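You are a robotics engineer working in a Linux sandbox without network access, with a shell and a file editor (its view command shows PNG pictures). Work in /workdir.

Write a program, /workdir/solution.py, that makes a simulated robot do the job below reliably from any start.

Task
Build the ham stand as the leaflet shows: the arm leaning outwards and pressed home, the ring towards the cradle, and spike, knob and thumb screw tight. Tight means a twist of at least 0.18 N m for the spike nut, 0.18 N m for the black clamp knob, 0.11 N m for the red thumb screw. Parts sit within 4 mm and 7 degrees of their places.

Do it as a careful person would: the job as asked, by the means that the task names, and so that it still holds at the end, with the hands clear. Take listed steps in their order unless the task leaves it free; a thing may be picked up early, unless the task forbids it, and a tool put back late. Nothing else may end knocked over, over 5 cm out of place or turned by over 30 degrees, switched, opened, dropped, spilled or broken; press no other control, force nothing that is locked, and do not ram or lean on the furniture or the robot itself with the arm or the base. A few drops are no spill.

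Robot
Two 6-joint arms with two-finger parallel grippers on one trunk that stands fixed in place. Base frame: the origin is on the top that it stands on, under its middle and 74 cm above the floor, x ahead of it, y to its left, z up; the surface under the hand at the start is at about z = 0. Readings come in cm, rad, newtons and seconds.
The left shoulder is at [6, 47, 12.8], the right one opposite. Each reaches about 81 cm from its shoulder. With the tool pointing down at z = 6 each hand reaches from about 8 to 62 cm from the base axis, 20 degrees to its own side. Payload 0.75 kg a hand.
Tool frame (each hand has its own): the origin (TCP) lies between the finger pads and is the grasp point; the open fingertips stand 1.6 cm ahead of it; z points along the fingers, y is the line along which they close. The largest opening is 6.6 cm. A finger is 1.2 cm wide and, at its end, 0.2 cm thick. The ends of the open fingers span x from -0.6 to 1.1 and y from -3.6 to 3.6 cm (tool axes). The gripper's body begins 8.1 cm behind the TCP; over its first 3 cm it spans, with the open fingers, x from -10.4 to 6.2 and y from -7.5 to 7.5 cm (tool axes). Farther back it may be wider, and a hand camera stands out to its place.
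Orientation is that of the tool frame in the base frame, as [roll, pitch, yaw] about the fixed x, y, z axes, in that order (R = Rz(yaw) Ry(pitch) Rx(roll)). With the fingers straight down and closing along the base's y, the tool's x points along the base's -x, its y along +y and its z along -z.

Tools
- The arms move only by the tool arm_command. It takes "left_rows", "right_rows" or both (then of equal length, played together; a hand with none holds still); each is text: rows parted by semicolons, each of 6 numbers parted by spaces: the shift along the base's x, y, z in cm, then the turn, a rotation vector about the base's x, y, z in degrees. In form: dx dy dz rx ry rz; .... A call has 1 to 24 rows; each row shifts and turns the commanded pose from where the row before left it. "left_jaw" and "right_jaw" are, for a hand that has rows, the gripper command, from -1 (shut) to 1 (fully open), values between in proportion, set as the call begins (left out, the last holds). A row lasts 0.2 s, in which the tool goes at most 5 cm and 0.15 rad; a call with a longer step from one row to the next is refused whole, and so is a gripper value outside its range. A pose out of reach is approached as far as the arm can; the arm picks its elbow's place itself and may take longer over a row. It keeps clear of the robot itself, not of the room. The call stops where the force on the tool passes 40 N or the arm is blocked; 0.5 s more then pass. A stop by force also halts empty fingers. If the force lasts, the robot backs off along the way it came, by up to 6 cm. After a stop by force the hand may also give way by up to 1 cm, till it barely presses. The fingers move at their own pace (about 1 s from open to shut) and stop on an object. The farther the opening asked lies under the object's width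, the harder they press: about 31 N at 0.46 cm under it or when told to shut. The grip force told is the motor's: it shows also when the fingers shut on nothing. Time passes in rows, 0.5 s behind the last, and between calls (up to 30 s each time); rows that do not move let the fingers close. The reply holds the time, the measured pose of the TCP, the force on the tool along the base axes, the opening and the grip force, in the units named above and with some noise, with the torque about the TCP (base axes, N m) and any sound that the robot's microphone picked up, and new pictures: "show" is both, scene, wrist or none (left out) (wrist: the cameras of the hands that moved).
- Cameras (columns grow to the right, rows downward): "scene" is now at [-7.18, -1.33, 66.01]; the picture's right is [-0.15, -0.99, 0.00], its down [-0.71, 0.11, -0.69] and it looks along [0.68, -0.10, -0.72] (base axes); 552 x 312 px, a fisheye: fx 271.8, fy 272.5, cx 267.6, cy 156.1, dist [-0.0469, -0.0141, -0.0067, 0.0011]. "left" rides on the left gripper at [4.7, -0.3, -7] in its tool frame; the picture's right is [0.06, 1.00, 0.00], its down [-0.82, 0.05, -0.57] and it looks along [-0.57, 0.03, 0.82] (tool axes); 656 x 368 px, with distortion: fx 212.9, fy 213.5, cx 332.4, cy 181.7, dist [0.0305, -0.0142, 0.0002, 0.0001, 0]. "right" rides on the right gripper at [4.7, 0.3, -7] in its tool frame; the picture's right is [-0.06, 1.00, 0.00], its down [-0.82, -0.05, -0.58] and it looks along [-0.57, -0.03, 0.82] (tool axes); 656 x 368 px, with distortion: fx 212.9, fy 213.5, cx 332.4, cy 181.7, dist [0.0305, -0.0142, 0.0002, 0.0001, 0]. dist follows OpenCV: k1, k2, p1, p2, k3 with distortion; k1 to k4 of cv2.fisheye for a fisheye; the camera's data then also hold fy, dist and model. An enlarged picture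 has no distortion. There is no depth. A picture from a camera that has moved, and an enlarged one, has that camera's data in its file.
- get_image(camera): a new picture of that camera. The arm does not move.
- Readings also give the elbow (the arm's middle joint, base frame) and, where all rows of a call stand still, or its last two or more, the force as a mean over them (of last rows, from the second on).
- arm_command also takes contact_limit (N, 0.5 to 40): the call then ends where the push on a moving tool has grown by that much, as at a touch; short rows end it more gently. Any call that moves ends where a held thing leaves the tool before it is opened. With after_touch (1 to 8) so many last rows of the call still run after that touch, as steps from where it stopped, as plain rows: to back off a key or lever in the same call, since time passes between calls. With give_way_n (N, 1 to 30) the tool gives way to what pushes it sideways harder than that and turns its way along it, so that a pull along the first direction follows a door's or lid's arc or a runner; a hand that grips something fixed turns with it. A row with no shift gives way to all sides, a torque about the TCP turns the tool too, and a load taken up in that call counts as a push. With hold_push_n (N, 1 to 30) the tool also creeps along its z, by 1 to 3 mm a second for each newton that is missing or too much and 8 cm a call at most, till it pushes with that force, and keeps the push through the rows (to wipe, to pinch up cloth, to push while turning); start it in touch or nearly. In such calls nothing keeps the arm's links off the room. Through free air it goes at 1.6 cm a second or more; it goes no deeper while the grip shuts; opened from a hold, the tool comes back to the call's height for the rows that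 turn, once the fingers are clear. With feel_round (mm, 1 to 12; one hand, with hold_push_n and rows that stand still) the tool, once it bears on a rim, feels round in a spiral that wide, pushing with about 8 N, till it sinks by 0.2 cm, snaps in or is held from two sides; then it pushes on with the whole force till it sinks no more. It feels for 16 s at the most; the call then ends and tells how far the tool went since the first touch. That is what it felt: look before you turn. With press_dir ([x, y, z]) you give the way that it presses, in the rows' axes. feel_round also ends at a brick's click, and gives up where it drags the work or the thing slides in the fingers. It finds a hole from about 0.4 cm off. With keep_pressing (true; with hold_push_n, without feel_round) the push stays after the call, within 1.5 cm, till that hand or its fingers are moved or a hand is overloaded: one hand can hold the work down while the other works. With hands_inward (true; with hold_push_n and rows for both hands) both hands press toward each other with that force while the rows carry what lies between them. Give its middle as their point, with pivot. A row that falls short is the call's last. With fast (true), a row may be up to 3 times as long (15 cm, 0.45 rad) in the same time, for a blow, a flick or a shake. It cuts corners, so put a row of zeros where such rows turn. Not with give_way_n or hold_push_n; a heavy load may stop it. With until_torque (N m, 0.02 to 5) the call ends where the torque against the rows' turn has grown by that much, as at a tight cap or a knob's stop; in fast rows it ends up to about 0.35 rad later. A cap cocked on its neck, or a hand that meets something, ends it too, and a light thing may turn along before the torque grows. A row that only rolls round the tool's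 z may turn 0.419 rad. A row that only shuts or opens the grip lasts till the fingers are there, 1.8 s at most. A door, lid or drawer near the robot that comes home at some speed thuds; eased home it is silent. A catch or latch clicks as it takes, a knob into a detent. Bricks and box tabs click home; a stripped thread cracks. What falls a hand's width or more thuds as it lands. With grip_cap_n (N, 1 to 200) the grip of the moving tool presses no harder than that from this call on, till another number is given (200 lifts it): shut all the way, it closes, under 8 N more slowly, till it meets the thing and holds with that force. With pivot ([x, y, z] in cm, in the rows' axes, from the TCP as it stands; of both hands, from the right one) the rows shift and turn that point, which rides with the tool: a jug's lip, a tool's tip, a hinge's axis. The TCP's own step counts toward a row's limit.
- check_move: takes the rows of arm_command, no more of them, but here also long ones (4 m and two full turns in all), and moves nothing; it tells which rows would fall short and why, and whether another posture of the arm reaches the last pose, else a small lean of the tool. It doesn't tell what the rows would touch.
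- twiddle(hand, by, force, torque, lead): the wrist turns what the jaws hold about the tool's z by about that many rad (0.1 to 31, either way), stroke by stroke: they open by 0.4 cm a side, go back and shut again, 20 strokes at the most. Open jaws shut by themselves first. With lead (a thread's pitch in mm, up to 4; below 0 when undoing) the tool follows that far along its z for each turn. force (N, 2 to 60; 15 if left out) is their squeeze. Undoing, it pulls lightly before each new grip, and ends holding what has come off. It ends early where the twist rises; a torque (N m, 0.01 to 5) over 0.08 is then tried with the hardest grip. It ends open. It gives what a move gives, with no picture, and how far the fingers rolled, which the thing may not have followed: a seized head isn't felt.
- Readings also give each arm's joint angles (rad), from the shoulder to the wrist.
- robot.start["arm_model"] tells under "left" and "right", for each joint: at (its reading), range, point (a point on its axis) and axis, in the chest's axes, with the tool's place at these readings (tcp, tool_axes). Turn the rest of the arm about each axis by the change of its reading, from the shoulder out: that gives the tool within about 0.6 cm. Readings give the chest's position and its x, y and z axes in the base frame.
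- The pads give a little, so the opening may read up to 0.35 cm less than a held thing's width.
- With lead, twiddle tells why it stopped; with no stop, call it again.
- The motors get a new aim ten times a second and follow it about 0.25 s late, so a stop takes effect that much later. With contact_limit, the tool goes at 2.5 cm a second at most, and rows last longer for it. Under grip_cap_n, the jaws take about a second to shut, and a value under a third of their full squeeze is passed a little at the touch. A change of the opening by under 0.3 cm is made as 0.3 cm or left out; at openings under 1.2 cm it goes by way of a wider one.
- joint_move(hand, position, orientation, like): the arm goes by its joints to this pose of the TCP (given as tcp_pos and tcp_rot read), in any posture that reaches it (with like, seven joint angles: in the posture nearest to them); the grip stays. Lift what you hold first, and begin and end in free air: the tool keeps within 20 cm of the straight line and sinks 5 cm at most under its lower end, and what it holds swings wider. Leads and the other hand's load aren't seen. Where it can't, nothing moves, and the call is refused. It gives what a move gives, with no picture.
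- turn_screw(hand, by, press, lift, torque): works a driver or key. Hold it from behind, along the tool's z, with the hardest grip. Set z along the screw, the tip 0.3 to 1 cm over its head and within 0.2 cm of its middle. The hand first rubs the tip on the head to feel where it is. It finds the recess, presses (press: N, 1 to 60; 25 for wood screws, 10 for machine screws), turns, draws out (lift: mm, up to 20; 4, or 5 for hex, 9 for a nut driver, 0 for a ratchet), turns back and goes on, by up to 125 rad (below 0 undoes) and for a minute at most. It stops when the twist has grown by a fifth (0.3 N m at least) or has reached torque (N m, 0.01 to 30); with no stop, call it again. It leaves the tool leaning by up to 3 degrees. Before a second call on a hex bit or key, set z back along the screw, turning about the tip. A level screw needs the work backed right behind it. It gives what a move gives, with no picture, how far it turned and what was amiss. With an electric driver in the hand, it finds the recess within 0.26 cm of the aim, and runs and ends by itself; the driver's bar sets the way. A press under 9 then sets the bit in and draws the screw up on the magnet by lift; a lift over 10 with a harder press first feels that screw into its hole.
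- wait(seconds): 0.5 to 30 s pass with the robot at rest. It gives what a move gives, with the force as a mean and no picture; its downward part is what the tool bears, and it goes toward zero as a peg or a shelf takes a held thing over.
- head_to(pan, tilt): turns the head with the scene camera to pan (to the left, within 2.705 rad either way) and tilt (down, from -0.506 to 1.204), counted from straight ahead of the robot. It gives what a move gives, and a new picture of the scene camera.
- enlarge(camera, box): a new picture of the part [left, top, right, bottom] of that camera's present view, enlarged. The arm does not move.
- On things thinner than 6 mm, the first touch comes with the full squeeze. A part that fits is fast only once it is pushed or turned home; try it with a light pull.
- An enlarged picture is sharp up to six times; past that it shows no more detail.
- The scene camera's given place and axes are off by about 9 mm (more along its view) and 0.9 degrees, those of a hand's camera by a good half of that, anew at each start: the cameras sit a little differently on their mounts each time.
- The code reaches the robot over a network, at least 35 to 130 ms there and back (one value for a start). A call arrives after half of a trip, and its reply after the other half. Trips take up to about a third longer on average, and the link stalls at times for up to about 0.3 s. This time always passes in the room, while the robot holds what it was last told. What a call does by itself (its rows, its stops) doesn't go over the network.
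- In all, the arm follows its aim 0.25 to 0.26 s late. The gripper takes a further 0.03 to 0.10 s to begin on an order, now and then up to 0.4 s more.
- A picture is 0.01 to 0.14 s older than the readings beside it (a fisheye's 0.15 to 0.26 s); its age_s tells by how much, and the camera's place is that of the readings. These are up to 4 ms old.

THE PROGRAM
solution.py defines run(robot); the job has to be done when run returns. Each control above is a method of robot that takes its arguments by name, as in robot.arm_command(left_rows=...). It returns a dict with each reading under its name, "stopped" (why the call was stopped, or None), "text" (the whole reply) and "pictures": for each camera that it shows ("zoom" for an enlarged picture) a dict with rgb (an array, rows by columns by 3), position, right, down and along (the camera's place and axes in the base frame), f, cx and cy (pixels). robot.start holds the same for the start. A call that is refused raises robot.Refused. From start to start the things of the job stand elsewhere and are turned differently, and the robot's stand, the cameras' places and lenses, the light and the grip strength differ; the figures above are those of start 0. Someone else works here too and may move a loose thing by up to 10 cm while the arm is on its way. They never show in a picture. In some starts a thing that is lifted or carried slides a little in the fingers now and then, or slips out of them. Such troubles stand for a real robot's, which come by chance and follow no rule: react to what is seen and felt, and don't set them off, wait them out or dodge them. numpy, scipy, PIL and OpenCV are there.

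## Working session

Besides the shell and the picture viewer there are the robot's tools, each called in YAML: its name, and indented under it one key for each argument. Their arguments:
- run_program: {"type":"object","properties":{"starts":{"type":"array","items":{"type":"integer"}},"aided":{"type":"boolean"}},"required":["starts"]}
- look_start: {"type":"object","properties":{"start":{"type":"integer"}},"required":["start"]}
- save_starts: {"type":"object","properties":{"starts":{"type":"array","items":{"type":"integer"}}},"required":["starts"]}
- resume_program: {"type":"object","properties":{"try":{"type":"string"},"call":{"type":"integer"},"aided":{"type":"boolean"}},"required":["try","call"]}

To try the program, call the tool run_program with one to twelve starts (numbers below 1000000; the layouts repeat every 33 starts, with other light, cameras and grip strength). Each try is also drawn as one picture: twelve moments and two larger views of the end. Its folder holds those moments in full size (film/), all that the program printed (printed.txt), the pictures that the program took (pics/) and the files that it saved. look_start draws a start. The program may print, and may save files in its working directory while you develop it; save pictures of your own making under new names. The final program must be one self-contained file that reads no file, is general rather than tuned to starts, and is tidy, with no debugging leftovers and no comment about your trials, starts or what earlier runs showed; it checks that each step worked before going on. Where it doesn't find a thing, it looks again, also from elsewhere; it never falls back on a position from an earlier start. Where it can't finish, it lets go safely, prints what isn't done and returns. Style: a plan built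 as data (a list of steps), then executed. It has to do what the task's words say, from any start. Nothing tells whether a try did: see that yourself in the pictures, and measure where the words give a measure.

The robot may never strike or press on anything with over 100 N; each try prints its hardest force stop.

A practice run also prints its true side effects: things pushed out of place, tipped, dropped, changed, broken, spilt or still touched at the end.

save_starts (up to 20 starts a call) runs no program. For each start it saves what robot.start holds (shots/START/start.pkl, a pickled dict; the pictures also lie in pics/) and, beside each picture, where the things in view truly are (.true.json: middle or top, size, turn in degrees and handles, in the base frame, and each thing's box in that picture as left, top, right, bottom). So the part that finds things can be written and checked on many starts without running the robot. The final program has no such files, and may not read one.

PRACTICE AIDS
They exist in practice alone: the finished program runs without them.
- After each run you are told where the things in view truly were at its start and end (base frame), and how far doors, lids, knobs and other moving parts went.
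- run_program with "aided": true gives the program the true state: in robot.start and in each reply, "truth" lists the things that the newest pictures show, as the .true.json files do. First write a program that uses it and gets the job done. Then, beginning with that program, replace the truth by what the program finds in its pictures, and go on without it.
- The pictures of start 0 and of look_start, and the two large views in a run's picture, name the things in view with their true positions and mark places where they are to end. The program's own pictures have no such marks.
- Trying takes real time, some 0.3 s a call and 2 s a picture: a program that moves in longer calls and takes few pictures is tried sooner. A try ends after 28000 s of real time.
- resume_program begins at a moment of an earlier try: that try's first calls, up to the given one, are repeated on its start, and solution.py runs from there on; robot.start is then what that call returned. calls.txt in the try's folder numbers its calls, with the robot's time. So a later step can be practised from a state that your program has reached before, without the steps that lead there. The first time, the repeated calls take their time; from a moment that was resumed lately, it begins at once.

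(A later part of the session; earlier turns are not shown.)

```bash
cd /workdir && cat src/55_world.py src/60_hand.py
```

```text
# ---------------------------------------------------------------- the world

class Trouble(Exception):
    """A step has not gone as it should. The named thing, if any, has to be looked at anew."""

    def __init__(self, text, name=None):
        super().__init__(text)
        self.name = name


class Lost(Trouble):
    def __init__(self, name):
        super().__init__(f'the {name} is not where it should be', name)


class Bump(Trouble):
    def __init__(self, side, reason):
        super().__init__(f'the {side} hand was stopped: {reason}')


def rod(a, b, radius):
    return drum(radius, -radius / 2, np.linalg.norm(b - a) + radius / 2, frame=pose(a, swing(Z, b - a)))


ROBOT_BOXES = ([drum(5.5, 0, 6.5), drum(4, 0, 11), rod(10 * Z, np.array([-9, 0, 62]), 2.8)]
               + [drum(radius, 0, top, frame=pose(shoulder(side) * [1, 1, 0]))
                  for side in SIDES for radius, top in ((10.3, 3.5), (7.5, 16))])
ROBOT_SHAPES = ([lathe([(5.5, 0), (5.5, 6), (3.6, 11)], 12),
                 lathe([(2.8, 0), (2.8, 22)], 8).moved(pose(10 * Z, swing(Z, Z - 0.5 * X)))]
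                + [(lathe([(10.5, 0), (10.5, 3.5), (7.5, 8), (7.5, 16)], 12) + block(14, 11, 0, 9, -10))
                   .moved(pose(shoulder(side) * [1, 1, 0])) for side in SIDES])
TABLE = box(400, 400, -10, 0)
PLAY = spread(0.07, 0.2 * DEG)


class World:
    """Where the hands and the things are believed to be, and how much room there is between them."""

    def __init__(self):
        self.belief = Belief()
        self.joints, self.openings = {}, {}
        self.carrier = {}           # for each thing: the hand or thing that it rides on, or None for the table
        self.seats = {}             # for each thing that sits on another: the seat
        self.last_seen = {}         # for each thing that has been lost: where it was
        self.table, self.walls = None, []
        self.wary = False           # the step in hand has gone wrong before, so other ways are to be tried
        self.random = np.random.default_rng(0)
        self.belief.put('scene', np.eye(4), spread((0.9, 0.9, 1.5), 0.9 * DEG))
        for side in SIDES:
            self.belief.put(side + ' foot', np.eye(4), spread(0.5, 0.5 * DEG))
            self.belief.put(side + ' play', np.eye(4), PLAY)
            self.belief.put(side + ' lens', np.eye(4), spread(0.7, 0.6 * DEG))
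            for index, (axis, error) in enumerate(zip(JOINT_AXES, (0.8, 0.5, 0.5, 2.0, 2.0, 2.0))):
                self.belief.put(f'{side} {index}', np.eye(4), spread(0.04, (0.1 + error * axis) * DEG))

    def chain(self, name):
        if name is None:
            return []
        if name in SIDES:
            return arm_chain(name, self.joints[name])
        return self.chain(self.carrier[name]) + [name]

    def place(self, name):
        return self.belief.locate(self.chain(name))

    def held_by(self, side):
        return next((name for name, carrier in self.carrier.items() if carrier == side), None)

    def lay(self, name, place, sideways, yaw, tilt=0.3 * DEG):
        """Notes that a thing lies on the table."""
        self.carrier[name] = None
        self.belief.put(name, place, spread((sideways, sideways, 0.03 + tilt), (tilt, tilt, yaw), inv(place)))

    def stand_at(self, table):
        """Notes the table's top. Walls run along its far edge and a little way off its right one."""
        frame, half, _ = self.table = table
        self.walls = [box(10, 400, -10, 200, half[0] + 5, frame), box(10, 400, -10, 200, half[1] + 21, frame @ turn(-Z * np.pi / 2))]

    def inland(self, points):
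        """How far points are from the table's edge."""
        frame, half, _ = self.table
        return (half[:2] - np.abs(apply(inv(frame), points)[:, :2])).min(axis=1)

    def middle(self, name):
        return apply(self.place(name), KINDS[name].shape.centre)

    def forget(self, name):
        """Drops a thing that is not where it was believed to be, and all that rides on it."""
        if name in self.carrier:
            for rider in [rider for rider, carrier in self.carrier.items() if carrier == name]:
                self.forget(rider)
            self.last_seen[name] = self.middle(name)
            del self.carrier[name]
            self.seats.pop(name, None)

    def root(self, name):
        """The thing on the table, or the hand, that a thing rides on in the end."""
        return name if name in SIDES or self.carrier[name] is None else self.root(self.carrier[name])

    def take(self, name, side, planned):
        """Notes that a hand has shut on a thing, which centres and squares it between the fingers."""
        twist = gap(inv(self.place(side)) @ self.place(name) @ inv(planned), np.eye(4)) * [1, 0, 1, 0, 1, 0]
        self.seats.pop(name, None)
        self.carrier[name] = side
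        self.belief.put(name, nudge(np.eye(4), twist) @ planned, 0.0)
        self.belief.loosen(name, self.slip(name, (0.15, 0.08, 0.15), (3, 4, 3)))

    def slip(self, name, shifts=(0.1, 0.02, 0.1), degrees=(0.7, 2, 0.7)):
        """The covariance of a held thing's moves between the fingertips."""
        in_hand = self.belief.poses[name]
        lever = np.block([[np.eye(3), np.cross(np.eye(3), in_hand[:3, 3] - Z).T], [np.zeros((3, 3)), np.eye(3)]])
        lever = np.kron(np.eye(2), in_hand[:3, :3].T) @ lever
        return lever @ spread(shifts, np.array(degrees) * DEG) @ lever.T

    def mishap(self, name):
        """The covariance of what a slip, a knock or a jam may have done to a thing."""
        if self.carrier[name] in SIDES:
            return self.slip(name, (0.5, 0.05, 0.5), (4, 12, 4))
        if name in self.seats and self.seats[name].torque:
            return spread((0.06, 0.06, 0.5), np.array([2, 2, 20]) * DEG)
        if name in self.seats:
            return spread((0.15, 0.15, 0.8), np.array([6, 6, 12]) * DEG)
        return spread((0.8, 0.8, 0.03), np.array([1, 1, 40 / (1 + KINDS[name].shape.radius / 2)]) * DEG, inv(self.place(name)))

    def seat(self, name, seat, spin=np.eye(4), doubt=spread(0.06, 1.5 * DEG)):
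        self.carrier[name], self.seats[name] = seat.carrier, seat
        self.belief.put(name, seat.place @ spin, doubt)

    def thread(self, name, place):
        """Notes that a part stands on its thread, about as high and as far turned as in this pose."""
        place = inv(self.seat_place(SEATS[name])) @ place
        self.seat(name, SEATS[name], shift(z=place[2, 3]) @ turn(Z * heading(place[:3, 0])),
                  spread((0.03, 0.03, 0.1), np.array([1.5, 1.5, 4]) * DEG))

    def seat_place(self, seat):
        return self.place(seat.carrier) @ seat.place

    def off_seat(self, name):
        """The twist by which a part is off its seat, in the seat's frame."""
        return gap(inv(self.seats[name].place) @ self.belief.poses[name], np.eye(4))

    def may_sag(self):
        """Until the knob holds it down, the ring's weight tips it over the arm's edge, and it lifts the washer."""
        tipping = np.r_[ARM_EDGE * Z, -Y] * 12 * DEG
        self.seat('ring', SEATS['ring'], shift(-ARM_EDGE) @ turn(-Y * 16 * DEG) @ shift(ARM_EDGE),
                  spread(0.1, 1.5 * DEG) + np.outer(tipping, tipping))
        if 'washer' in self.seats:
            self.seat('washer', SEATS['washer'], shift(z=0.5), spread((0.06, 0.06, 0.6), 8 * DEG))

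    def arm_boxes(self, side):
        links = frames(side, self.joints[side])
        tool, points = links[5], [link[:3, 3] for link in links]
        return [rod(points[1], points[2], 5.0), rod(points[2], points[3], 3.5), rod(points[3], apply(tool, -11 * Z), 4.5),
                box(16.8, 15, -15, -8, -2, tool), box(4.8, self.openings[side] + 7, -8, TIP, frame=tool)]

    def boxes(self, name):
        if name not in self.carrier:
            return []
        place = self.place(name)
        return [(place @ frame, half, radius) for frame, half, radius in KINDS[name].boxes]

    def obstacles(self, side=None, ignore=()):
        """All that the arm of this side has to keep clear of; without a side, all but the arms."""
        things = [name for name, carrier in self.carrier.items() if name not in ignore and (not side or carrier != side)]
        return (ROBOT_BOXES + self.walls + [part for name in things for part in self.boxes(name)]
                + [part for other in SIDES if side not in (None, other) for part in self.arm_boxes(other)])

    def shapes(self, without):
        """All that can hide a thing from a camera."""
        result = [KINDS[name].shape.moved(self.place(name)) for name in self.carrier if name != without]
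        for side in SIDES:
            tool, points = self.place(side), [link[:3, 3] for link in frames(side, self.joints[side])]
            result += [shape.moved(tool @ shift(y=sign * self.openings[side] / 2)) for sign, shape in FINGERS.items()]
            result.append(PALM.moved(tool @ shift(z=-1)))
            for a, b in zip([points[0] * [1, 1, 0]] + points[1:3], points[1:4]):
                result.append(lathe([(4, 0), (4, np.linalg.norm(b - a))], 6).moved(pose(a, swing(Z, b - a))))
        return result


class Space:
    """The free room of one arm, with a given opening and load, among obstacles that stand still."""

    def __init__(self, side, boxes, opening, load=np.zeros((0, 3))):
        self.side, self.boxes = side, boxes
        self.points = np.r_[hand_cloud(opening), load]
        self.margins = np.r_[np.full(len(PALM_CLOUD), 0.5), np.full(len(self.points) - len(PALM_CLOUD), 0.1)]
        self.margins[len(self.points) - len(load):] = -0.1

    def room(self, joints):
        """How far the arm is from coming too near anything (3 cm at most)."""
        links = frames(self.side, joints)
        upper, elbow, wrist = (links[index][:3, 3] for index in (1, 2, 3))
        bones = np.r_[np.linspace(upper, elbow, 11)[6:], np.linspace(elbow, wrist, 11)]
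        points = apply(links[5], self.points)
        middle = apply(links[5], -8 * Z)
        gaps = distances(self.boxes, np.r_[[middle], bones])
        near = gaps[:, 0] <= max(np.linalg.norm(points - middle, axis=1).max() + 3.5, gaps[:, 0].min())
        hand = distances([part for part, chosen in zip(self.boxes, near) if chosen], points)
        return min(3.0, gaps[:, 1:].min() - 5.0, (hand - self.margins).min())

    def passable(self, corners, margin):
        """Whether the arm keeps the margin along straight joint moves; near its ends less will do."""
        path = subdivide(self.side, corners, 1.5, 0.1)
        moves = np.r_[0, np.cumsum(np.abs(np.diff(path, axis=0)) @ [40, 40, 40, 20, 20, 8])]
        wanted = np.minimum(margin, np.minimum(min(self.room(path[0]), margin) + 0.1 * moves,
                                               min(self.room(path[-1]), margin) + 0.1 * (moves[-1] - moves))) - 0.15
        order = np.argsort(np.arange(len(path)) % 5, kind='stable')
        return all(self.room(path[index]) >= wanted[index] for index in order)

    def ascent(self, joints, height, drift=np.zeros(3)):
        """Corners that lift the hand's lowest point to this height, drawn in as far as the reach demands."""
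        tool = frames(self.side, joints)[5]
        rise = max(0.0, height - apply(tool, self.points)[:, 2].min())
        inwards = unit((shoulder(self.side) - apply(tool, -WRIST * Z)) * [1, 1, 0])
        shares = np.linspace(0, 1, int(rise / 5.8) + 2)[1:]
        for pull in (0, 2, 4, 7, 11, 16, 22, -4, -8):
            corners = joints_for(self.side, np.array([pose(share * rise * (Z + drift) + share ** 2 * pull * inwards) @ tool
                                                      for share in shares]))
            if (leeway(corners).min() > min(0.0, leeway(joints)) - 0.01
                    and np.abs(np.diff(corners, axis=0, prepend=[joints])).max() < 1.5):
                return list(corners)
        return [joints]

    def ways(self, start, goal):
        """Corners to try between start and goal: none, then ever higher ones, then detours chosen by chance."""
        heights, random = (4, 7, 10, 14, 19, 25, 31), np.random.default_rng(0)
        yield []
        for height in heights:
            yield self.ascent(start, height) + self.ascent(goal, height)[::-1]
        while True:
            height = random.choice(heights[2:])
            up, down = (self.ascent(end, height, random.normal(0, 0.3, 3) * [1, 1, 0]) for end in (start, goal))
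            between = (up[-1] + down[-1]) / 2 + random.normal(0, [0.25, 0.35, 0.35, 0.2, 0.2, 0.5])
            yield up + [np.clip(between, LOWEST, HIGHEST)] * random.integers(2) + down[::-1]

    def route(self, start, goal, margin, high):
        """The corners of a free way from start to goal, as low as it can be unless it is to be high."""
        for share, count in ((1.0, 60), (0.5, 160), (0.1, 160)):
            for way in islice(self.ways(start, goal), 3 * (high and share == 1), count):
                if self.passable([start, *way, goal], share * margin):
                    return [*way, goal]
        raise Trouble(f'the {self.side} hand has no free way')


def subdivide(side, corners, step, angle):
    """Joints along straight joint moves, so close that the tool goes a step or turns an angle at most."""
    path = [corners[0]]
    for start, end in zip(corners, corners[1:]):
        tools = frames(side, np.linspace(start, end, 13))[5]
        shifts = np.linalg.norm(np.diff(tools[:, :3, 3], axis=0), axis=1)
        turns = np.linalg.norm(np.diff(tools[:, :3, :3], axis=0), axis=(1, 2)) / np.sqrt(2)
        count = int(12 * max(shifts.max() / step, turns.max() / angle) + 0.999)
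        path.extend(np.linspace(start, end, count + 1)[1:])


# ---------------------------------------------------------------- moving a hand

LEVERS = np.array([40, 40, 35, 20, 20, 5])      # about how far each joint is from what it moves


def loads(side, joints):
    """The lever with which the hand's weight acts on each joint."""
    links = frames(side, joints)
    hand = (links[5] @ [0, 0, -12, 1])[..., :3]
    return np.stack([np.sum(np.cross(Z, hand - link[..., :3, 3]) * (link[..., :3, :3] @ axis), axis=-1)
                     for link, axis in zip(links, JOINT_AXES)], axis=-1)


def dead_band(side, joints):
    """How far friction lets each joint trail its aim."""
    return ([1.6, 0, 7.8, 3.4, 3.6, 1.7] + np.abs(loads(side, joints)) * [0, 0.285, 0, 0, 0, 0]) / 1000


def sag(side, joints):
    """How far weight draws each joint beyond what its motor is told."""
    return loads(side, joints) * [0, 0.42, 0.15, 0.87, 0.74, 0] / 1000


class Hand:
    """Moves one arm. Joint values are as the robot reads them; tool poses are the true ones."""

    def __init__(self, robot, world, side, pair):
        self.robot, self.world, self.side, self.pair = robot, world, side, pair
        self.read(robot.start)
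        self.aim = self.joints      # what the motors are told
        self.goal = self.joints     # where that is meant to bring them
        self.bias = np.zeros(6)     # what an aim that is set outright has been found to lack
        self.before, self.heading = self.joints, np.zeros((1, 6))

    def read(self, reply):
        self.reply = reply
        self.told = pose(reply[self.side + '_tcp_pos'],
                         Rotation.from_euler('xyz', reply[self.side + '_tcp_rot']).as_matrix())
        joints = joints_for(self.side, self.told)
        way = np.abs(joints - self.world.joints.get(self.side, joints)) @ LEVERS
        self.world.belief.fade(self.side + ' play', np.exp(-way / 150), PLAY)
        self.world.joints[self.side] = self.joints = joints
        self.world.openings[self.side] = self.opening = reply[self.side + '_opening']

    @property
    def tool(self):
        return self.world.place(self.side)

    def twist(self):
        """The torque with which the hand turns a thing clockwise."""
        return -self.told[:3, 2] @ self.reply[self.side + '_ft_torque']

    def joints_to(self, tools):
        """The readings at which the true tool has these poses."""
        ideal = joints = joints_for(self.side, np.array([self.leant(tool) for tool in tools]))
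        for _ in range(4):
            reached = joints_for(self.side, self.world.belief.locate(arm_chain(self.side, joints)))
            joints = joints + wrap(ideal - reached)
            joints[..., 2] = np.maximum(joints[..., 2], 0.12)
        return joints

    def send(self, rows, opening=None, **options):
        """One call with these twists as its rows. Returns why the robot stopped, if it did."""
        if opening is not None:
            options[self.side + '_jaw'] = float(np.clip(2 * opening / WIDEST - 1, -1, 1))
        options[self.side + '_rows'] = '; '.join(
            ' '.join(f'{value:.4f}' for value in row / np.repeat([1, DEG], 3)) for row in rows)
        return self.heed(self.robot.arm_command(**options), 'hold_push_n' in options)

    def heed(self, reply, yielded=False):
        for hand in self.pair.values():
            hand.read(reply)
            if reply['stopped'] or hand is self and yielded:
                hand.aim = hand.goal = hand.joints
        held = self.world.held_by(self.side)
        if held and 'left the tool' in (reply['stopped'] or ''):
            self.world.forget(held)
            raise Trouble(f'the {held} has slipped out of the fingers')
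        return reply['stopped']

    def command(self, aims, **options):
        """Moves the motors' aim through these joint values."""
        aims = subdivide(self.side, [self.aim, *aims], 4.6, 0.42 if options.get('fast') else 0.145)
        tools = frames(self.side, aims - sag(self.side, aims))[5]
        rows = [gap(b, a) for a, b in zip(tools, tools[1:])]
        for first in range(0, len(rows), 24):
            if self.send(rows[first:first + 24], **options):
                return self.reply['stopped']
        self.aim = aims[-1]
        return None

    def drive(self, path, **options):
        """Goes along joint values with each joint's aim one dead band ahead of it."""
        rates = np.diff(path, axis=0, prepend=[self.goal])
        self.before, self.heading = self.joints, np.clip(rates * LEVERS / 0.01, -1, 1)
        self.goal = path[-1]
        return self.command(path + dead_band(self.side, path) * self.heading, **options)

    def tally(self):
        """After a free move: works out from the readings where the aim has got to."""
        way, band = np.sign(self.heading[-1]), dead_band(self.side, self.joints)
        self.aim = np.where((self.joints - self.before) * way > 0.001, self.joints + band * way,
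                            np.clip(self.aim, self.joints - band, self.joints + band))
        self.goal = self.joints

    def follow(self, corners, **options):
        """Goes through free air, in stretches after each of which the drift is taken out."""
        path = subdivide(self.side, [self.goal, *corners], 3.3, 0.35 if options.get('fast') else 0.13)[1:]
        for stretch in np.split(path, [cut for cut in range(len(path) - 3, 1, -16)][::-1]):
            stopped = self.drive(stretch, **options) if len(stretch) else None
            if stopped:
                raise Bump(self.side, stopped)
            self.tally()

    def leant(self, tool):
        """A tool pose, leant towards the shoulder as far as it takes to bring it within reach."""
        origin = self.world.belief.locate([pose(shoulder(self.side)), self.side + ' foot'])[:3, 3]
        for _ in range(50):
            wrist = apply(tool, -WRIST * Z)
            if np.linalg.norm(wrist - origin) < UPPER_ARM + FOREARM - 0.4:
                return tool
            tool = nudge(tool, np.r_[0, 0, 0, 0.01 * unit(np.cross(wrist - tool[:3, 3], origin - wrist))])
        raise Trouble(f'the {self.side} hand cannot reach so far')

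    def line(self, tool, step):
        """The joints along a straight line to a tool pose."""
        start = self.world.belief.locate(arm_chain(self.side, self.goal))
        twist = gap(tool, start)
        count = int(max(np.linalg.norm(twist[:3]) / step, np.linalg.norm(twist[3:]) / 0.1)) + 1
        path = self.joints_to([nudge(start, twist * share) for share in np.linspace(0, 1, count + 1)[1:]])
        if np.abs(np.diff(path, axis=0, prepend=[self.goal])).max() > 0.7:
            raise Trouble(f'the {self.side} hand cannot follow a straight line here')
        return path

    def slide(self, tool, **options):
        self.follow(self.line(tool, 1.5), **options)

    def push(self, tool, step=0.5, **options):
        """Aims at a tool pose that it may be kept from reaching."""
        return self.drive(self.line(tool, step), **options)

    def hop(self, joints):
        """A short move through free air. It sets the motors' aim outright, which is truer than shifting it."""
        way = np.sign(joints - self.joints) * (np.abs(joints - self.joints) * LEVERS > 0.03)
        aim = joints + dead_band(self.side, joints) * way
        told = frames(self.side, aim + self.bias - sag(self.side, aim))[5]
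        stopped = self.heed(self.robot.joint_move(
            hand=self.side, position=told[:3, 3].tolist(), like=self.reply[self.side + '_joint angles'],
            orientation=Rotation.from_matrix(told[:3, :3]).as_euler('xyz').tolist()))
        if stopped:
            raise Bump(self.side, stopped)
        lack = 0.4 * np.clip(joints - self.joints, -0.012, 0.012) * np.abs(way)
        self.bias, self.aim, self.goal = np.clip(self.bias + lack, -0.015, 0.015), aim - lack, self.joints

    def settle(self, tool, point=None, within=0.08, tries=5):
        """Corrects until a point that rides with the tool is where it would be at this tool pose."""
        point = tool[:3, 3] if point is None else point
        for _ in range(tries):
            miss = apply(self.tool @ inv(tool), point) - point
            if np.all(np.abs(miss) < within) and np.linalg.norm(gap(tool, self.tool)[3:]) < 1.0 * DEG:
                break
            path = self.line(tool, 1.5)
            if len(path) == 1 and leeway(path[0]) > -0.05:
                self.hop(path[0])
            else:
                self.follow(path)

    def jaw(self, opening, **options):
        """Opens or shuts the fingers. A stop by force halts them, so they are told again."""
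        for _ in range(3):
            if not self.send([np.zeros(6)], opening, **options):
                return

    def space(self, ignore=(), opening=None):
        held = self.world.held_by(self.side)
        load = apply(self.world.belief.poses[held], KINDS[held].cloud) if held else np.zeros((0, 3))
        return Space(self.side, [TABLE] + self.world.obstacles(self.side, ignore), opening or self.opening, load)

    def travel(self, tool, opening=None, margin=1.5):
        """Goes to a tool pose by a free way. The fingers take the new opening as soon as there is room for it."""
        start, goal = joints_for(self.side, self.tool), joints_for(self.side, tool)
        wide, final = self.space(opening=max(self.opening, opening or 0)), self.space(opening=opening)
        path = subdivide(self.side, [start, *wide.route(start, goal, margin, self.world.wary)], 3.0, 0.12)
        clear = next((index for index, joints in enumerate(path) if not opening or final.room(joints) > 0.8), len(path) - 1)
        path = self.joints_to(frames(self.side, path)[5])
        self.follow(path[1:clear + 1])
        self.follow(path[clear + 1:], opening=opening)
        if opening and abs(self.opening - opening) > 0.35:
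            self.jaw(opening)
```

```bash
cd /workdir && cat src/85_worker.py src/90_plan.py
```

```text
# ---------------------------------------------------------------- handling

class Worker(Looker):
    """Takes parts and puts them where they belong."""

    def shut_on(self, name, hold):
        """Brings the open fingers round a thing and shuts them. Returns the hand."""
        hand, grasp = self.use(hold.side), hold.grasp

        def tool(back=0.0):
            return hold.tool(self.world.place(name)) @ shift(z=-back)

        hand.travel(tool(STAND_OFF), grasp.opening)
        aim = tool()
        self.look_at(hand, name, 2.5)
        if np.linalg.norm(gap(tool(), aim) * [1, 1, 1, 8, 8, 8]) > 3:
            raise Trouble(f'the {name} lies otherwise than planned')
        hand.slide(tool(2.1))
        hand.settle(tool(2.1), within=0.15)
        self.look_at(hand, name)
        hand.slide(tool(0.5))
        hand.settle(tool(0.5), tries=3)
        hand.push(tool())
        hand.jaw(0, grip_cap_n=200)
        if not -0.5 < hand.opening - grasp.width < 0.35:
            hand.jaw(grasp.opening)
            hand.slide(hand.tool @ shift(z=-STAND_OFF))
            self.belief.loosen(name, 0.25 * self.world.mishap(name))
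            raise Trouble(f'the fingers did not get hold of the {name}')
        return hand

    def pick(self, name, hold):
        hand = self.shut_on(name, hold)
        self.world.take(name, hand.side, inv(hold.spin @ hold.grasp.tool))
        hand.slide(shift(z=hold.berth.rise) @ hand.tool)
        self.look_at(hand, name)

    def put(self, name, hold):
        hand, berth, seat = self.use(hold.side), hold.berth, hold.berth.seat

        def tool(height, twist=0.0):
            place = self.world.seat_place(seat) if seat else berth.place
            return shift(z=height) @ place @ turn(Z * twist) @ hold.spin @ inv(self.belief.poses[name])

        if seat is None:
            hand.travel(tool(berth.rise))
            self.belief.loosen(name, self.world.slip(name))
            if not self.look_at(hand, name):
                return
            floor = max(0.0, -apply(tool(0), hand_corners(hand.opening))[:, 2].min())
            hand.slide(tool(floor + 0.45))
            hand.settle(tool(floor + 0.35), self.world.place(name)[:3, 3], 0.15, 3)
            hand.push(tool(floor - 0.12))
        else:
            if seat.torque:
                first, last = self.stroke(hand, name, hold.grasp)
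                hold.spin = turn(Z * first)
            if not self.sight(hand, name, berth, tool(berth.rise)):
                return
            self.insert(hand, name, seat, tool)
            if seat.torque:
                height = self.height_of(name, seat) - 0.4
                hand.drive(hand.joints_to([tool(height + LEAD * twist, twist) for twist in np.linspace(0, last - first, 12)]))
        self.let_go(hand, name, hold)

    def sight(self, hand, name, berth, hover):
        """Looks at the part and its seat together, from as near to the hovering pose as a clear view allows.

        True if the part has not slid in the fingers."""
        seat, world, wide = berth.seat, self.world, self.eyes.wide[hand.side]
        gate = apply(berth.place, (seat.gates[0] + KINDS[name].shape.points[:, 2].min()) * Z)
        marks = gate + np.r_[circle(0.8, 0, 6), circle(0.8, -1.2, 6)] * [1, 1, seat.carrier != 'holder']
        blockers = [shape.moved(shift(y=sign * hand.opening / 2)) for sign, shape in FINGERS.items()]
        blockers.append(KINDS[name].shape.moved(self.belief.poses[name]))
        space, best = hand.space(), (-np.inf, hover)
        wide.camera = self.belief.locate(wide.mount)
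        for x, y, z in product(range(-8, 9), range(-6, 7, 2), (0.3, 2)):
            tool = shift(*(hover[:3, :2] @ [x, y] * [1, 1, 0] + z * Z)) @ hover
            local = apply(inv(tool), marks)
            hidden = np.any([shape.hides(wide.eye, local) for shape in blockers] + [~wide.inside(wide.project(local), 12)], axis=0)
            merit = -12 * hidden.mean() - np.linalg.norm([x, y, z]) / 2
            if merit > best[0]:
                joints = joints_for(hand.side, tool)
                if leeway(joints) > 0 and space.room(joints) > 0.7:
                    best = merit, tool
        hand.travel(best[1])
        self.belief.loosen(name, world.slip(name))
        view = self.eyes.shoot(hand.side, np.r_[apply(world.place(name), KINDS[name].cloud), marks, marks - 2 * Z])
        verdict = self.eyes.observe(view, name, wary=True)
        if verdict == 'gone':
            raise Lost(name)
        verdicts = {other: self.eyes.observe(view, other, wary=other == 'holder') for other in world.carrier
                    if world.root(other) == world.root(seat.carrier)}
        signs = {sign for other, sign in verdicts.items() if seat.carrier in world.chain(other)}
        if 'gone' in signs and not signs & set(SEEN):
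            raise Lost(seat.carrier)
        return verdict != 'moved'

    def height_of(self, name, seat):
        return (inv(self.world.seat_place(seat)) @ self.world.place(name))[2, 3]

    def insert(self, hand, name, seat, tool):
        """Lowers a part through the gates of its seat, and feels round for the way where it catches."""
        hand.slide(tool(seat.gates[0] + 0.8))
        if name == 'arm':
            view = self.eyes.shoot('scene', self.world.place(name)[None, :3, 3], 9)
            for other in (seat.carrier, name):
                self.eyes.observe(view, other)
        for gate in seat.gates:
            if self.height_of(name, seat) < gate - 0.3:
                continue
            hand.slide(tool(gate + 0.5))
            hand.settle(tool(gate + 0.35), self.world.place(name)[:3, 3], (0.06, 0.06, 0.15), 4)
            hand.push(tool(gate - 0.6), 0.3)
            self.note(name, seat, 'through gate %.2f' % gate)
            for _ in range(0 if seat.torque else 2):
                if self.height_of(name, seat) > gate - 0.28:
                    hand.send(np.zeros((3, 6)), hold_push_n=6, feel_round=3, press_dir=[0, 0, -1])
                    self.note(name, seat, 'felt')
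            if self.height_of(name, seat) > gate - (0.1 if seat.torque else 0.25):
                self.withdraw(hand, name, seat)
        if not seat.torque:
            hand.push(tool(-0.2), 0.8)
            self.note(name, seat, 'down')
            if self.height_of(name, seat) > (0.8 if name == 'arm' else 1.6 if name == 'washer' else 0.3):
                self.withdraw(hand, name, seat)

    def withdraw(self, hand, name, seat):
        hand.slide(shift(z=seat.gates[0] + 1.2 - self.height_of(name, seat)) @ hand.tool)
        self.belief.loosen(name, 0.1 * self.world.mishap(name))
        self.belief.loosen(hand.side + ' play', spread(0.15, 0))
        raise Trouble(f'the {name} does not go onto the {seat.carrier}')

    def let_go(self, hand, name, hold):
        world, seat, place = self.world, hold.berth.seat, self.world.place(name)
        hand.jaw(min(WIDEST, hand.opening + 1.5))
        if seat and seat.carrier != 'holder' and SEATS[name].torque:
            world.thread(name, place)
        elif seat and name == 'arm':
            world.seat(name, seat, inv(world.seat_place(seat)) @ place, spread(0.1, 2 * DEG))
        elif seat:
            world.seat(name, seat, hold.spin, spread((0.08, 0.08, 0.06), np.array([1.5, 1.5, 3]) * DEG))
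        else:
            world.lay(name, KINDS[name].settled(place), 0.15, 2 * DEG)
        hand.tally()
        hand.slide(hand.tool @ shift(z=-STAND_OFF))
        if seat and seat.carrier == 'arm':
            world.may_sag()
            if name != 'ring':
                self.look_at(hand, 'ring', 2)
        self.look_at(hand, name, 2)

    def is_on(self, name):
        """Whether a part is on its seat as well as it can be before it is pressed home or clamped."""
        seat = SEATS[name]
        if self.world.seats.get(name) is not seat:
            return False
        place, kind = inv(seat.place) @ self.belief.poses[name], KINDS[name]
        tilt, yaw = angle_between(place[:3, 2], Z), abs(wrap(heading(place[:3, 0]), 2 * np.pi / kind.turns))
        if seat.torque:
            return True
        if seat.carrier == 'arm':
            return place[2, 3] < 1.5 and tilt < 42 * DEG and yaw < 12 * DEG
        return place[2, 3] < (0.8 if name == 'arm' else 0.3) and tilt < 6 * DEG and (kind.round or yaw < 7 * DEG)

    def bring(self, name, goals, done, avoid=()):
        """Takes a part, by as many grasps as it needs, to one of the goals."""
        for _ in range(14):
            if name not in self.world.carrier:
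                self.find(name)
            if done():
                return
            holds = plan_holds(self.world, name, goals(), avoid)
            if self.world.carrier[name] in SIDES:
                self.put(name, holds[1])
            else:
                self.pick(name, holds[0])
        raise Trouble(f'the {name} does not stay where it is put')

    def fit(self, name):
        """Puts a part on its seat."""
        def berths():
            return [seat_berth(self.world, SEATS[name])] + [seat_berth(self.world, seat, 2) for seat in INLETS.get(name, [])]

        self.bring(name, berths, lambda: self.is_on(name))

    def set_aside(self, name, avoid):
        """Puts a part down on the table, clear of these boxes."""
        def clear():
            return (self.world.carrier[name] is None
                    and distances([TABLE, *avoid], apply(self.world.place(name), KINDS[name].cloud))[1:].min(initial=1) > 0)

        def berths():
            return table_berths(self.world, name, [KINDS[name].settled(self.world.place(name))[2, :3]], avoid)

        self.bring(name, berths, clear, avoid)

    def draw_base(self):
        """Slides the base, if need be, to where the hands can turn the nut, the knob and the screw from above."""
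        for _ in range(5):
            drag = spare_reach(self.world.place('base')).min() < 1.0 and plan_drag(self.world)
            if not drag:
                break
            for name in drag.in_the_way:
                self.set_aside(name, [box(44, 21, 0, 3, frame=place) for place in drag.path])
            self.pull(drag)
        if spare_reach(self.world.place('base')).min() < -1.5:
            raise Trouble('the base does not come within reach')

    def pull(self, drag):
        """Drags the base. Its friction and the arm's may set off the force stop; then the hand pulls on from there."""
        world, hand = self.world, self.shut_on('base', drag.hold)
        start, tools = hand.tool, shift(z=0.25) @ drag.path @ inv(drag.path[0]) @ hand.tool
        way = tools[-1, :3, 3] - tools[0, :3, 3]
        for _ in range(8):
            here = hand.tool[:3, 3]
            ahead = [tool for tool in tools if (tool[:3, 3] - here) @ unit(way) > 1.0]
            if not ahead or hand.opening < drag.hold.grasp.width - 0.5:
                break
            path = hand.joints_to([shift(z=tools[0, 2, 3] - here[2]) @ hand.tool] + ahead)
            path[:, 0] += pan_lag(hand.side, here, way)
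            if not hand.drive(subdivide(hand.side, [hand.joints, *path], 0.5, 0.1)[1:]):
                break
            if np.linalg.norm(hand.tool[:3, 3] - here) < 0.5:
                break
        moved = hand.tool @ inv(start) @ world.place('base')
        hand.command([hand.joints])
        hand.jaw(drag.hold.grasp.opening)
        hand.aim = hand.goal = hand.joints
        world.lay('base', KINDS['base'].settled(moved), 0.6, 0.0)
        turning = np.r_[np.cross(drag.handle, Z), Z] * 6 * DEG
        self.belief.loosen('base', np.outer(turning, turning))
        hand.slide(hand.tool @ shift(z=-STAND_OFF))
        for _ in range(2):
            if self.look_from(hand.side, world.middle('base'), 28, 0.25):
                self.look_at(hand, 'base')

    def press(self, name):
        """Presses the arm home with the fingertips astride its stud."""
        berth = Berth(self.world.place(name))
        holds = Regrasps(self.world, name, [berth], [berth], grasps=PRESSES).solve()[1]
        if not holds:
            raise Trouble(f'no hand can press on the {name}')
        hand, grasp = self.use(holds[0].side), holds[0].grasp

        def tool(height):
            return shift(z=height) @ self.world.place(name) @ grasp.tool

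        hand.travel(tool(STAND_OFF), grasp.opening)
        self.look_at(hand, name)
        hand.slide(tool(0.7))
        hand.settle(tool(0.7))
        hand.push(tool(-0.1))
        for force in (15, 28):
            hand.send(np.zeros((8, 6)), hold_push_n=force, press_dir=[0, 0, -1])
        hand.slide(tool(STAND_OFF))
        self.world.seat(name, SEATS[name])
        self.look_at(hand, name)
        if self.height_of(name, SEATS[name]) > 0.2:
            raise Trouble(f'the {name} is not home')

    def stroke(self, hand, name, grasp):
        """From where to where the hand can turn a part clockwise on its seat."""
        world, twists = self.world, np.arange(-36, 36) * 5 * DEG
        joints = joints_for(hand.side, world.seat_place(SEATS[name]) @ spins(Z, twists) @ grasp.tool)
        order = np.argsort(joints[:, 5])
        boxes = world.obstacles(hand.side, [name])
        if 'ring' in world.seats:
            boxes += [(world.seat_place(SEATS['ring']) @ frame, *sizes) for frame, *sizes in KINDS['ring'].boxes]
        space = Space(hand.side, boxes, grasp.width + 0.9)
        free = [leeway(q) > 0.03 and space.room(q) > 0.1 for q in joints[order]]
        edges = np.flatnonzero(np.diff(np.r_[0, free, 0])).reshape(-1, 2)
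        if not len(edges):
            raise Trouble(f'there is no room to turn the {name}')
        first, last = max(edges, key=lambda edge: edge[1] - edge[0])
        return twists[order[first]], twists[order[first]] - (last - first - 1) * 5 * DEG

    def tighten(self, name):
        """Screws a part down stroke by stroke. Whenever it resists, it is taken anew and drawn up."""
        world, seat, kind = self.world, SEATS[name], KINDS[name]
        berth = Berth(world.seat_place(seat) @ shift(z=self.height_of(name, seat)), seat)
        holds = Regrasps(world, name, [berth], [berth]).solve()[1]
        if not holds:
            raise Trouble(f'no hand can turn the {name}', name)
        hand, grasp = self.use(holds[0].side), next(grasp for grasp in kind.grasps if grasp.square)
        first, last = self.stroke(hand, name, grasp)
        opening, period = grasp.width + 0.9, 1e-3 if kind.round else 2 * np.pi / kind.turns

        def tool(twist, lift=0.0):
            return world.seat_place(seat) @ shift(z=self.height_of(name, seat) + lift) @ turn(Z * twist) @ grasp.tool

        def arc(start, end, lead=0.0):
            twists = np.linspace(start, end, 2 + int(abs(end - start) / 0.28))[1:]
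            return hand.joints_to([tool(twist, lead * (twist - start)) for twist in twists])

        def twist_now():
            yaw = heading((inv(world.seat_place(seat)) @ hand.tool @ inv(grasp.tool))[:3, 0])
            return (first + last) / 2 + wrap(yaw - (first + last) / 2)

        def grip_twist():
            return first - (first + 0.1 - heading(self.belief.poses[name][:3, 0])) % period + 0.1 * (not kind.round)

        hand.travel(tool(grip_twist(), STAND_OFF), opening)
        self.look_at(hand, name)
        hand.slide(tool(grip_twist(), 0.5))
        turned, unseen, snug, spare, twist = 0.0, 0.0, False, 0.09, 0.0
        for _ in range(90):
            start, slipped, twist = grip_twist(), False, 0.0
            hand.settle(tool(start), within=(0.08, 0.08, 0.12), tries=4)
            hand.jaw(0, grip_cap_n=200 if snug else 340 * seat.torque / grasp.width)
            op = hand.opening
            if abs(hand.opening - grasp.width + 0.05) > 0.25:
                slipped = True
            elif snug:
                twist = self.draw_up(hand, seat.torque, start - last)
                snug = twist > 0.15
            else:
                snug = bool(hand.drive(arc(start, last, LEAD), until_torque=0.12)) or hand.twist() > 0.14
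            angle = start - twist_now()
            print('  stroke %.2f' % angle, 'h %.2f' % self.height_of(name, seat), 'T %.2f' % hand.twist(), 'op', op, hand.opening, snug,
                  gap(hand.tool, tool(twist_now()))[:3])
            hand.jaw(opening, grip_cap_n=200)
            hand.tally()
            self.belief.poses[name] = self.belief.poses[name] @ shift(z=-LEAD * angle) @ turn(-Z * angle)
            self.belief.loosen(name, spread((0, 0, 0.5 * LEAD * angle), (0, 0, 0.03)))
            turned, unseen = turned + angle, unseen + angle
            if twist > seat.torque + spare or turned * LEAD > seat.gates[0] + 0.5:
                break
            spare = max(0.045, spare - 0.015 * (twist > seat.torque))
            hand.follow(arc(twist_now(), grip_twist()), fast=True)
            if unseen > 12 or snug or slipped:
                unseen = 0.0
                self.look_at(hand, name)
        hand.slide(shift(z=STAND_OFF) @ hand.tool)
        tight = twist > seat.torque + spare
        if tight and seat.carrier == 'arm':
            for other in ('ring', 'washer'):
                world.seat(other, SEATS[other])
            self.look_at(hand, 'ring')
        world.thread(name, world.place(name))
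        self.look_at(hand, name)
        print(name, world.off_seat(name) / np.repeat([1, DEG], 3))
        if not tight or self.height_of(name, seat) > 0.3:
            raise Trouble(f'the {name} is not tight on its seat')

    def draw_up(self, hand, torque, arc):
        """Turns on in small steps, by the arc at most. Returns the twist that the part has borne."""
        twists, opening, start, end = [0.0, 0.0], hand.opening, hand.tool, hand.aim[5] + min(arc, 0.7)
        while hand.aim[5] < end and len(twists) < 30:
            hand.command([hand.aim + (0.035 if twists[-1] < 0.12 else 0.02) * np.eye(6)[5]])
            if hand.opening < opening - 0.15 or np.linalg.norm(gap(hand.tool, start)[:2]) > 0.5:
                break
            twists.append(hand.twist())
            if np.mean(twists[-2:]) > 1.3 * torque + 0.09 or len(twists) > 10 and np.median(twists[-5:]) < 0.12:
                break
        print('   twists', np.round(twists[2:], 2))
        return np.convolve(twists, [0.5, 0.5], 'valid').max()

    def note(self, name, seat, text):
        rel = inv(self.world.place(seat.carrier) @ seat.place) @ self.world.place(name)
        hand = self.hands[self.world.carrier[name]]
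        print('  ', name, text, rel[:3, 3], 'axis', (rel[:2, 2] / DEG).round(1), 'yaw %.1f' % (heading(rel[:3, 0]) / DEG),
              'F', hand.reply[hand.side + '_force'], 'op', hand.opening)

    def empty_hands(self):
        """Lowers whatever the fingers may still hold onto a free part of the table, and opens them."""
        for side, hand in self.hands.items():
            name = self.world.held_by(side)
            if name:
                if hand.opening > min(grasp.width for grasp in KINDS[name].grasps) - 0.6:
                    self.set_down(self.use(side), name)
                self.world.forget(name)
                hand.jaw(WIDEST)
                hand.slide(hand.tool @ shift(z=-STAND_OFF))

    def set_down(self, hand, name):
        """Lowers a thing whose pose in the fingers is in doubt till it, or the hand, touches the table."""
        space, tool = hand.space(), hand.tool
        height = tool[2, 3] - apply(tool, space.points)[:, 2].min()
        for spot in free_spots(self.world, name):
            over = pose(np.r_[spot, height + 3], tool[:3, :3])
            joints = joints_for(hand.side, np.array([over, shift(z=-3) @ over]))
            if leeway(joints).min() > 0 and space.room(joints[0]) > 2.5:
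                hand.travel(over)
                hand.push(shift(z=-2.5) @ over)
                hand.push(shift(z=-5) @ over, contact_limit=8)
                return

    def recover(self, trouble, count):
        """Makes sure of what a trouble has put in doubt. It is the count-th of its step."""
        world, name = self.world, getattr(trouble, 'name', None)
        held = [name for name, carrier in world.carrier.items() if carrier in SIDES]
        if name in held:
            self.empty_hands()
        elif name in world.seats or name in world.carrier.values() and name:
            self.belief.loosen(world.root(name), world.mishap(world.root(name)))
            for link in world.chain(name)[::-1]:
                if self.confirm(link, [nearer(world.middle(link))] * 3) or link == 'base':
                    break
                world.forget(link)
        elif name:
            world.forget(name)
        elif isinstance(trouble, Bump) and count > 1:
            for loose in [loose for loose in SEATS if world.carrier.get(loose, '') is None]:
                if not self.confirm(loose, ['scene']):
                    world.forget(loose)
        elif held and count % 3 == 0:
            self.set_aside(held[0], [])

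    def inspect(self):
        """Makes sure that every part is in its place, and leaves the hands clear."""
        world = self.world
        for name in (name for name, seat in SEATS.items() if seat.torque):
            if not self.confirm(name, ['scene', nearer(world.middle(name))]):
                raise Lost(name)
        self.park()
        for name in SEATS:
            print('inspect', name, self.world.off_seat(name) / np.repeat([1, DEG], 3))
            place = inv(SEATS[name].place) @ self.belief.poses[name]
            if np.linalg.norm(place[:3, 3]) > 0.4 or angle_between(place[:3, 2], Z) > 7 * DEG:
                raise Trouble(f'the {name} is not in its place', name)


# ---------------------------------------------------------------- the job

PLAN = [
    ('survey',),
    ('calibrate', 'left'),
    ('calibrate', 'right'),
    ('find_all',),
    ('draw_base',),
    ('fit', 'dish'),
    ('fit', 'spacer'),
    ('fit', 'cradle'),
    ('fit', 'nut'),
    ('tighten', 'nut'),
    ('fit', 'arm'),
    ('press', 'arm'),
    ('fit', 'ring'),
    ('fit', 'washer'),
    ('fit', 'knob'),
    ('tighten', 'knob'),
    ('fit', 'screw'),
    ('tighten', 'screw'),
    ('inspect',),
]
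ATTEMPTS = 7        # for each step


def attempt(robot, action, *arguments):
    """Runs an action. Returns what stood in its way, if anything did."""
    try:
        action(*arguments)
    except (Trouble, robot.Refused, np.linalg.LinAlgError) as trouble:
        print(f'{action.__name__}: {trouble}')
        return trouble
    return None


def carry_out(robot, worker, done):
    """Works through the plan, and goes back in it for a part that has come off. Returns the steps left undone."""
    world, failures, trouble = worker.world, Counter(), None
    while True:
        done -= {step for step in done if step[-1] in SEATS and world.seats.get(step[-1]) is not SEATS[step[-1]]}
        if set(KINDS) - set(world.carrier) - {'leaflet'}:
            done.discard(('find_all',))
        steps = [step for step in PLAN if step not in done]
        if not steps or failures[steps[0]] >= ATTEMPTS:
            return steps
        step = steps[0]
        world.wary = failures[step] > 0
        if trouble:
            trouble = attempt(robot, worker.recover, trouble, failures[step])
        else:
            trouble = attempt(robot, getattr(worker, step[0]), *step[1:])
            if not trouble:
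                done.add(step)
        failures[step] += bool(trouble)


def run(robot):
    worker = Worker(robot)
    undone = carry_out(robot, worker, set())
    if undone:
        for action in (worker.empty_hands, worker.park):
            if attempt(robot, action):
                attempt(robot, action)
        print('Not done:', ', '.join(' '.join(step) for step in undone))
    else:
        print('The ham stand is built.')
```

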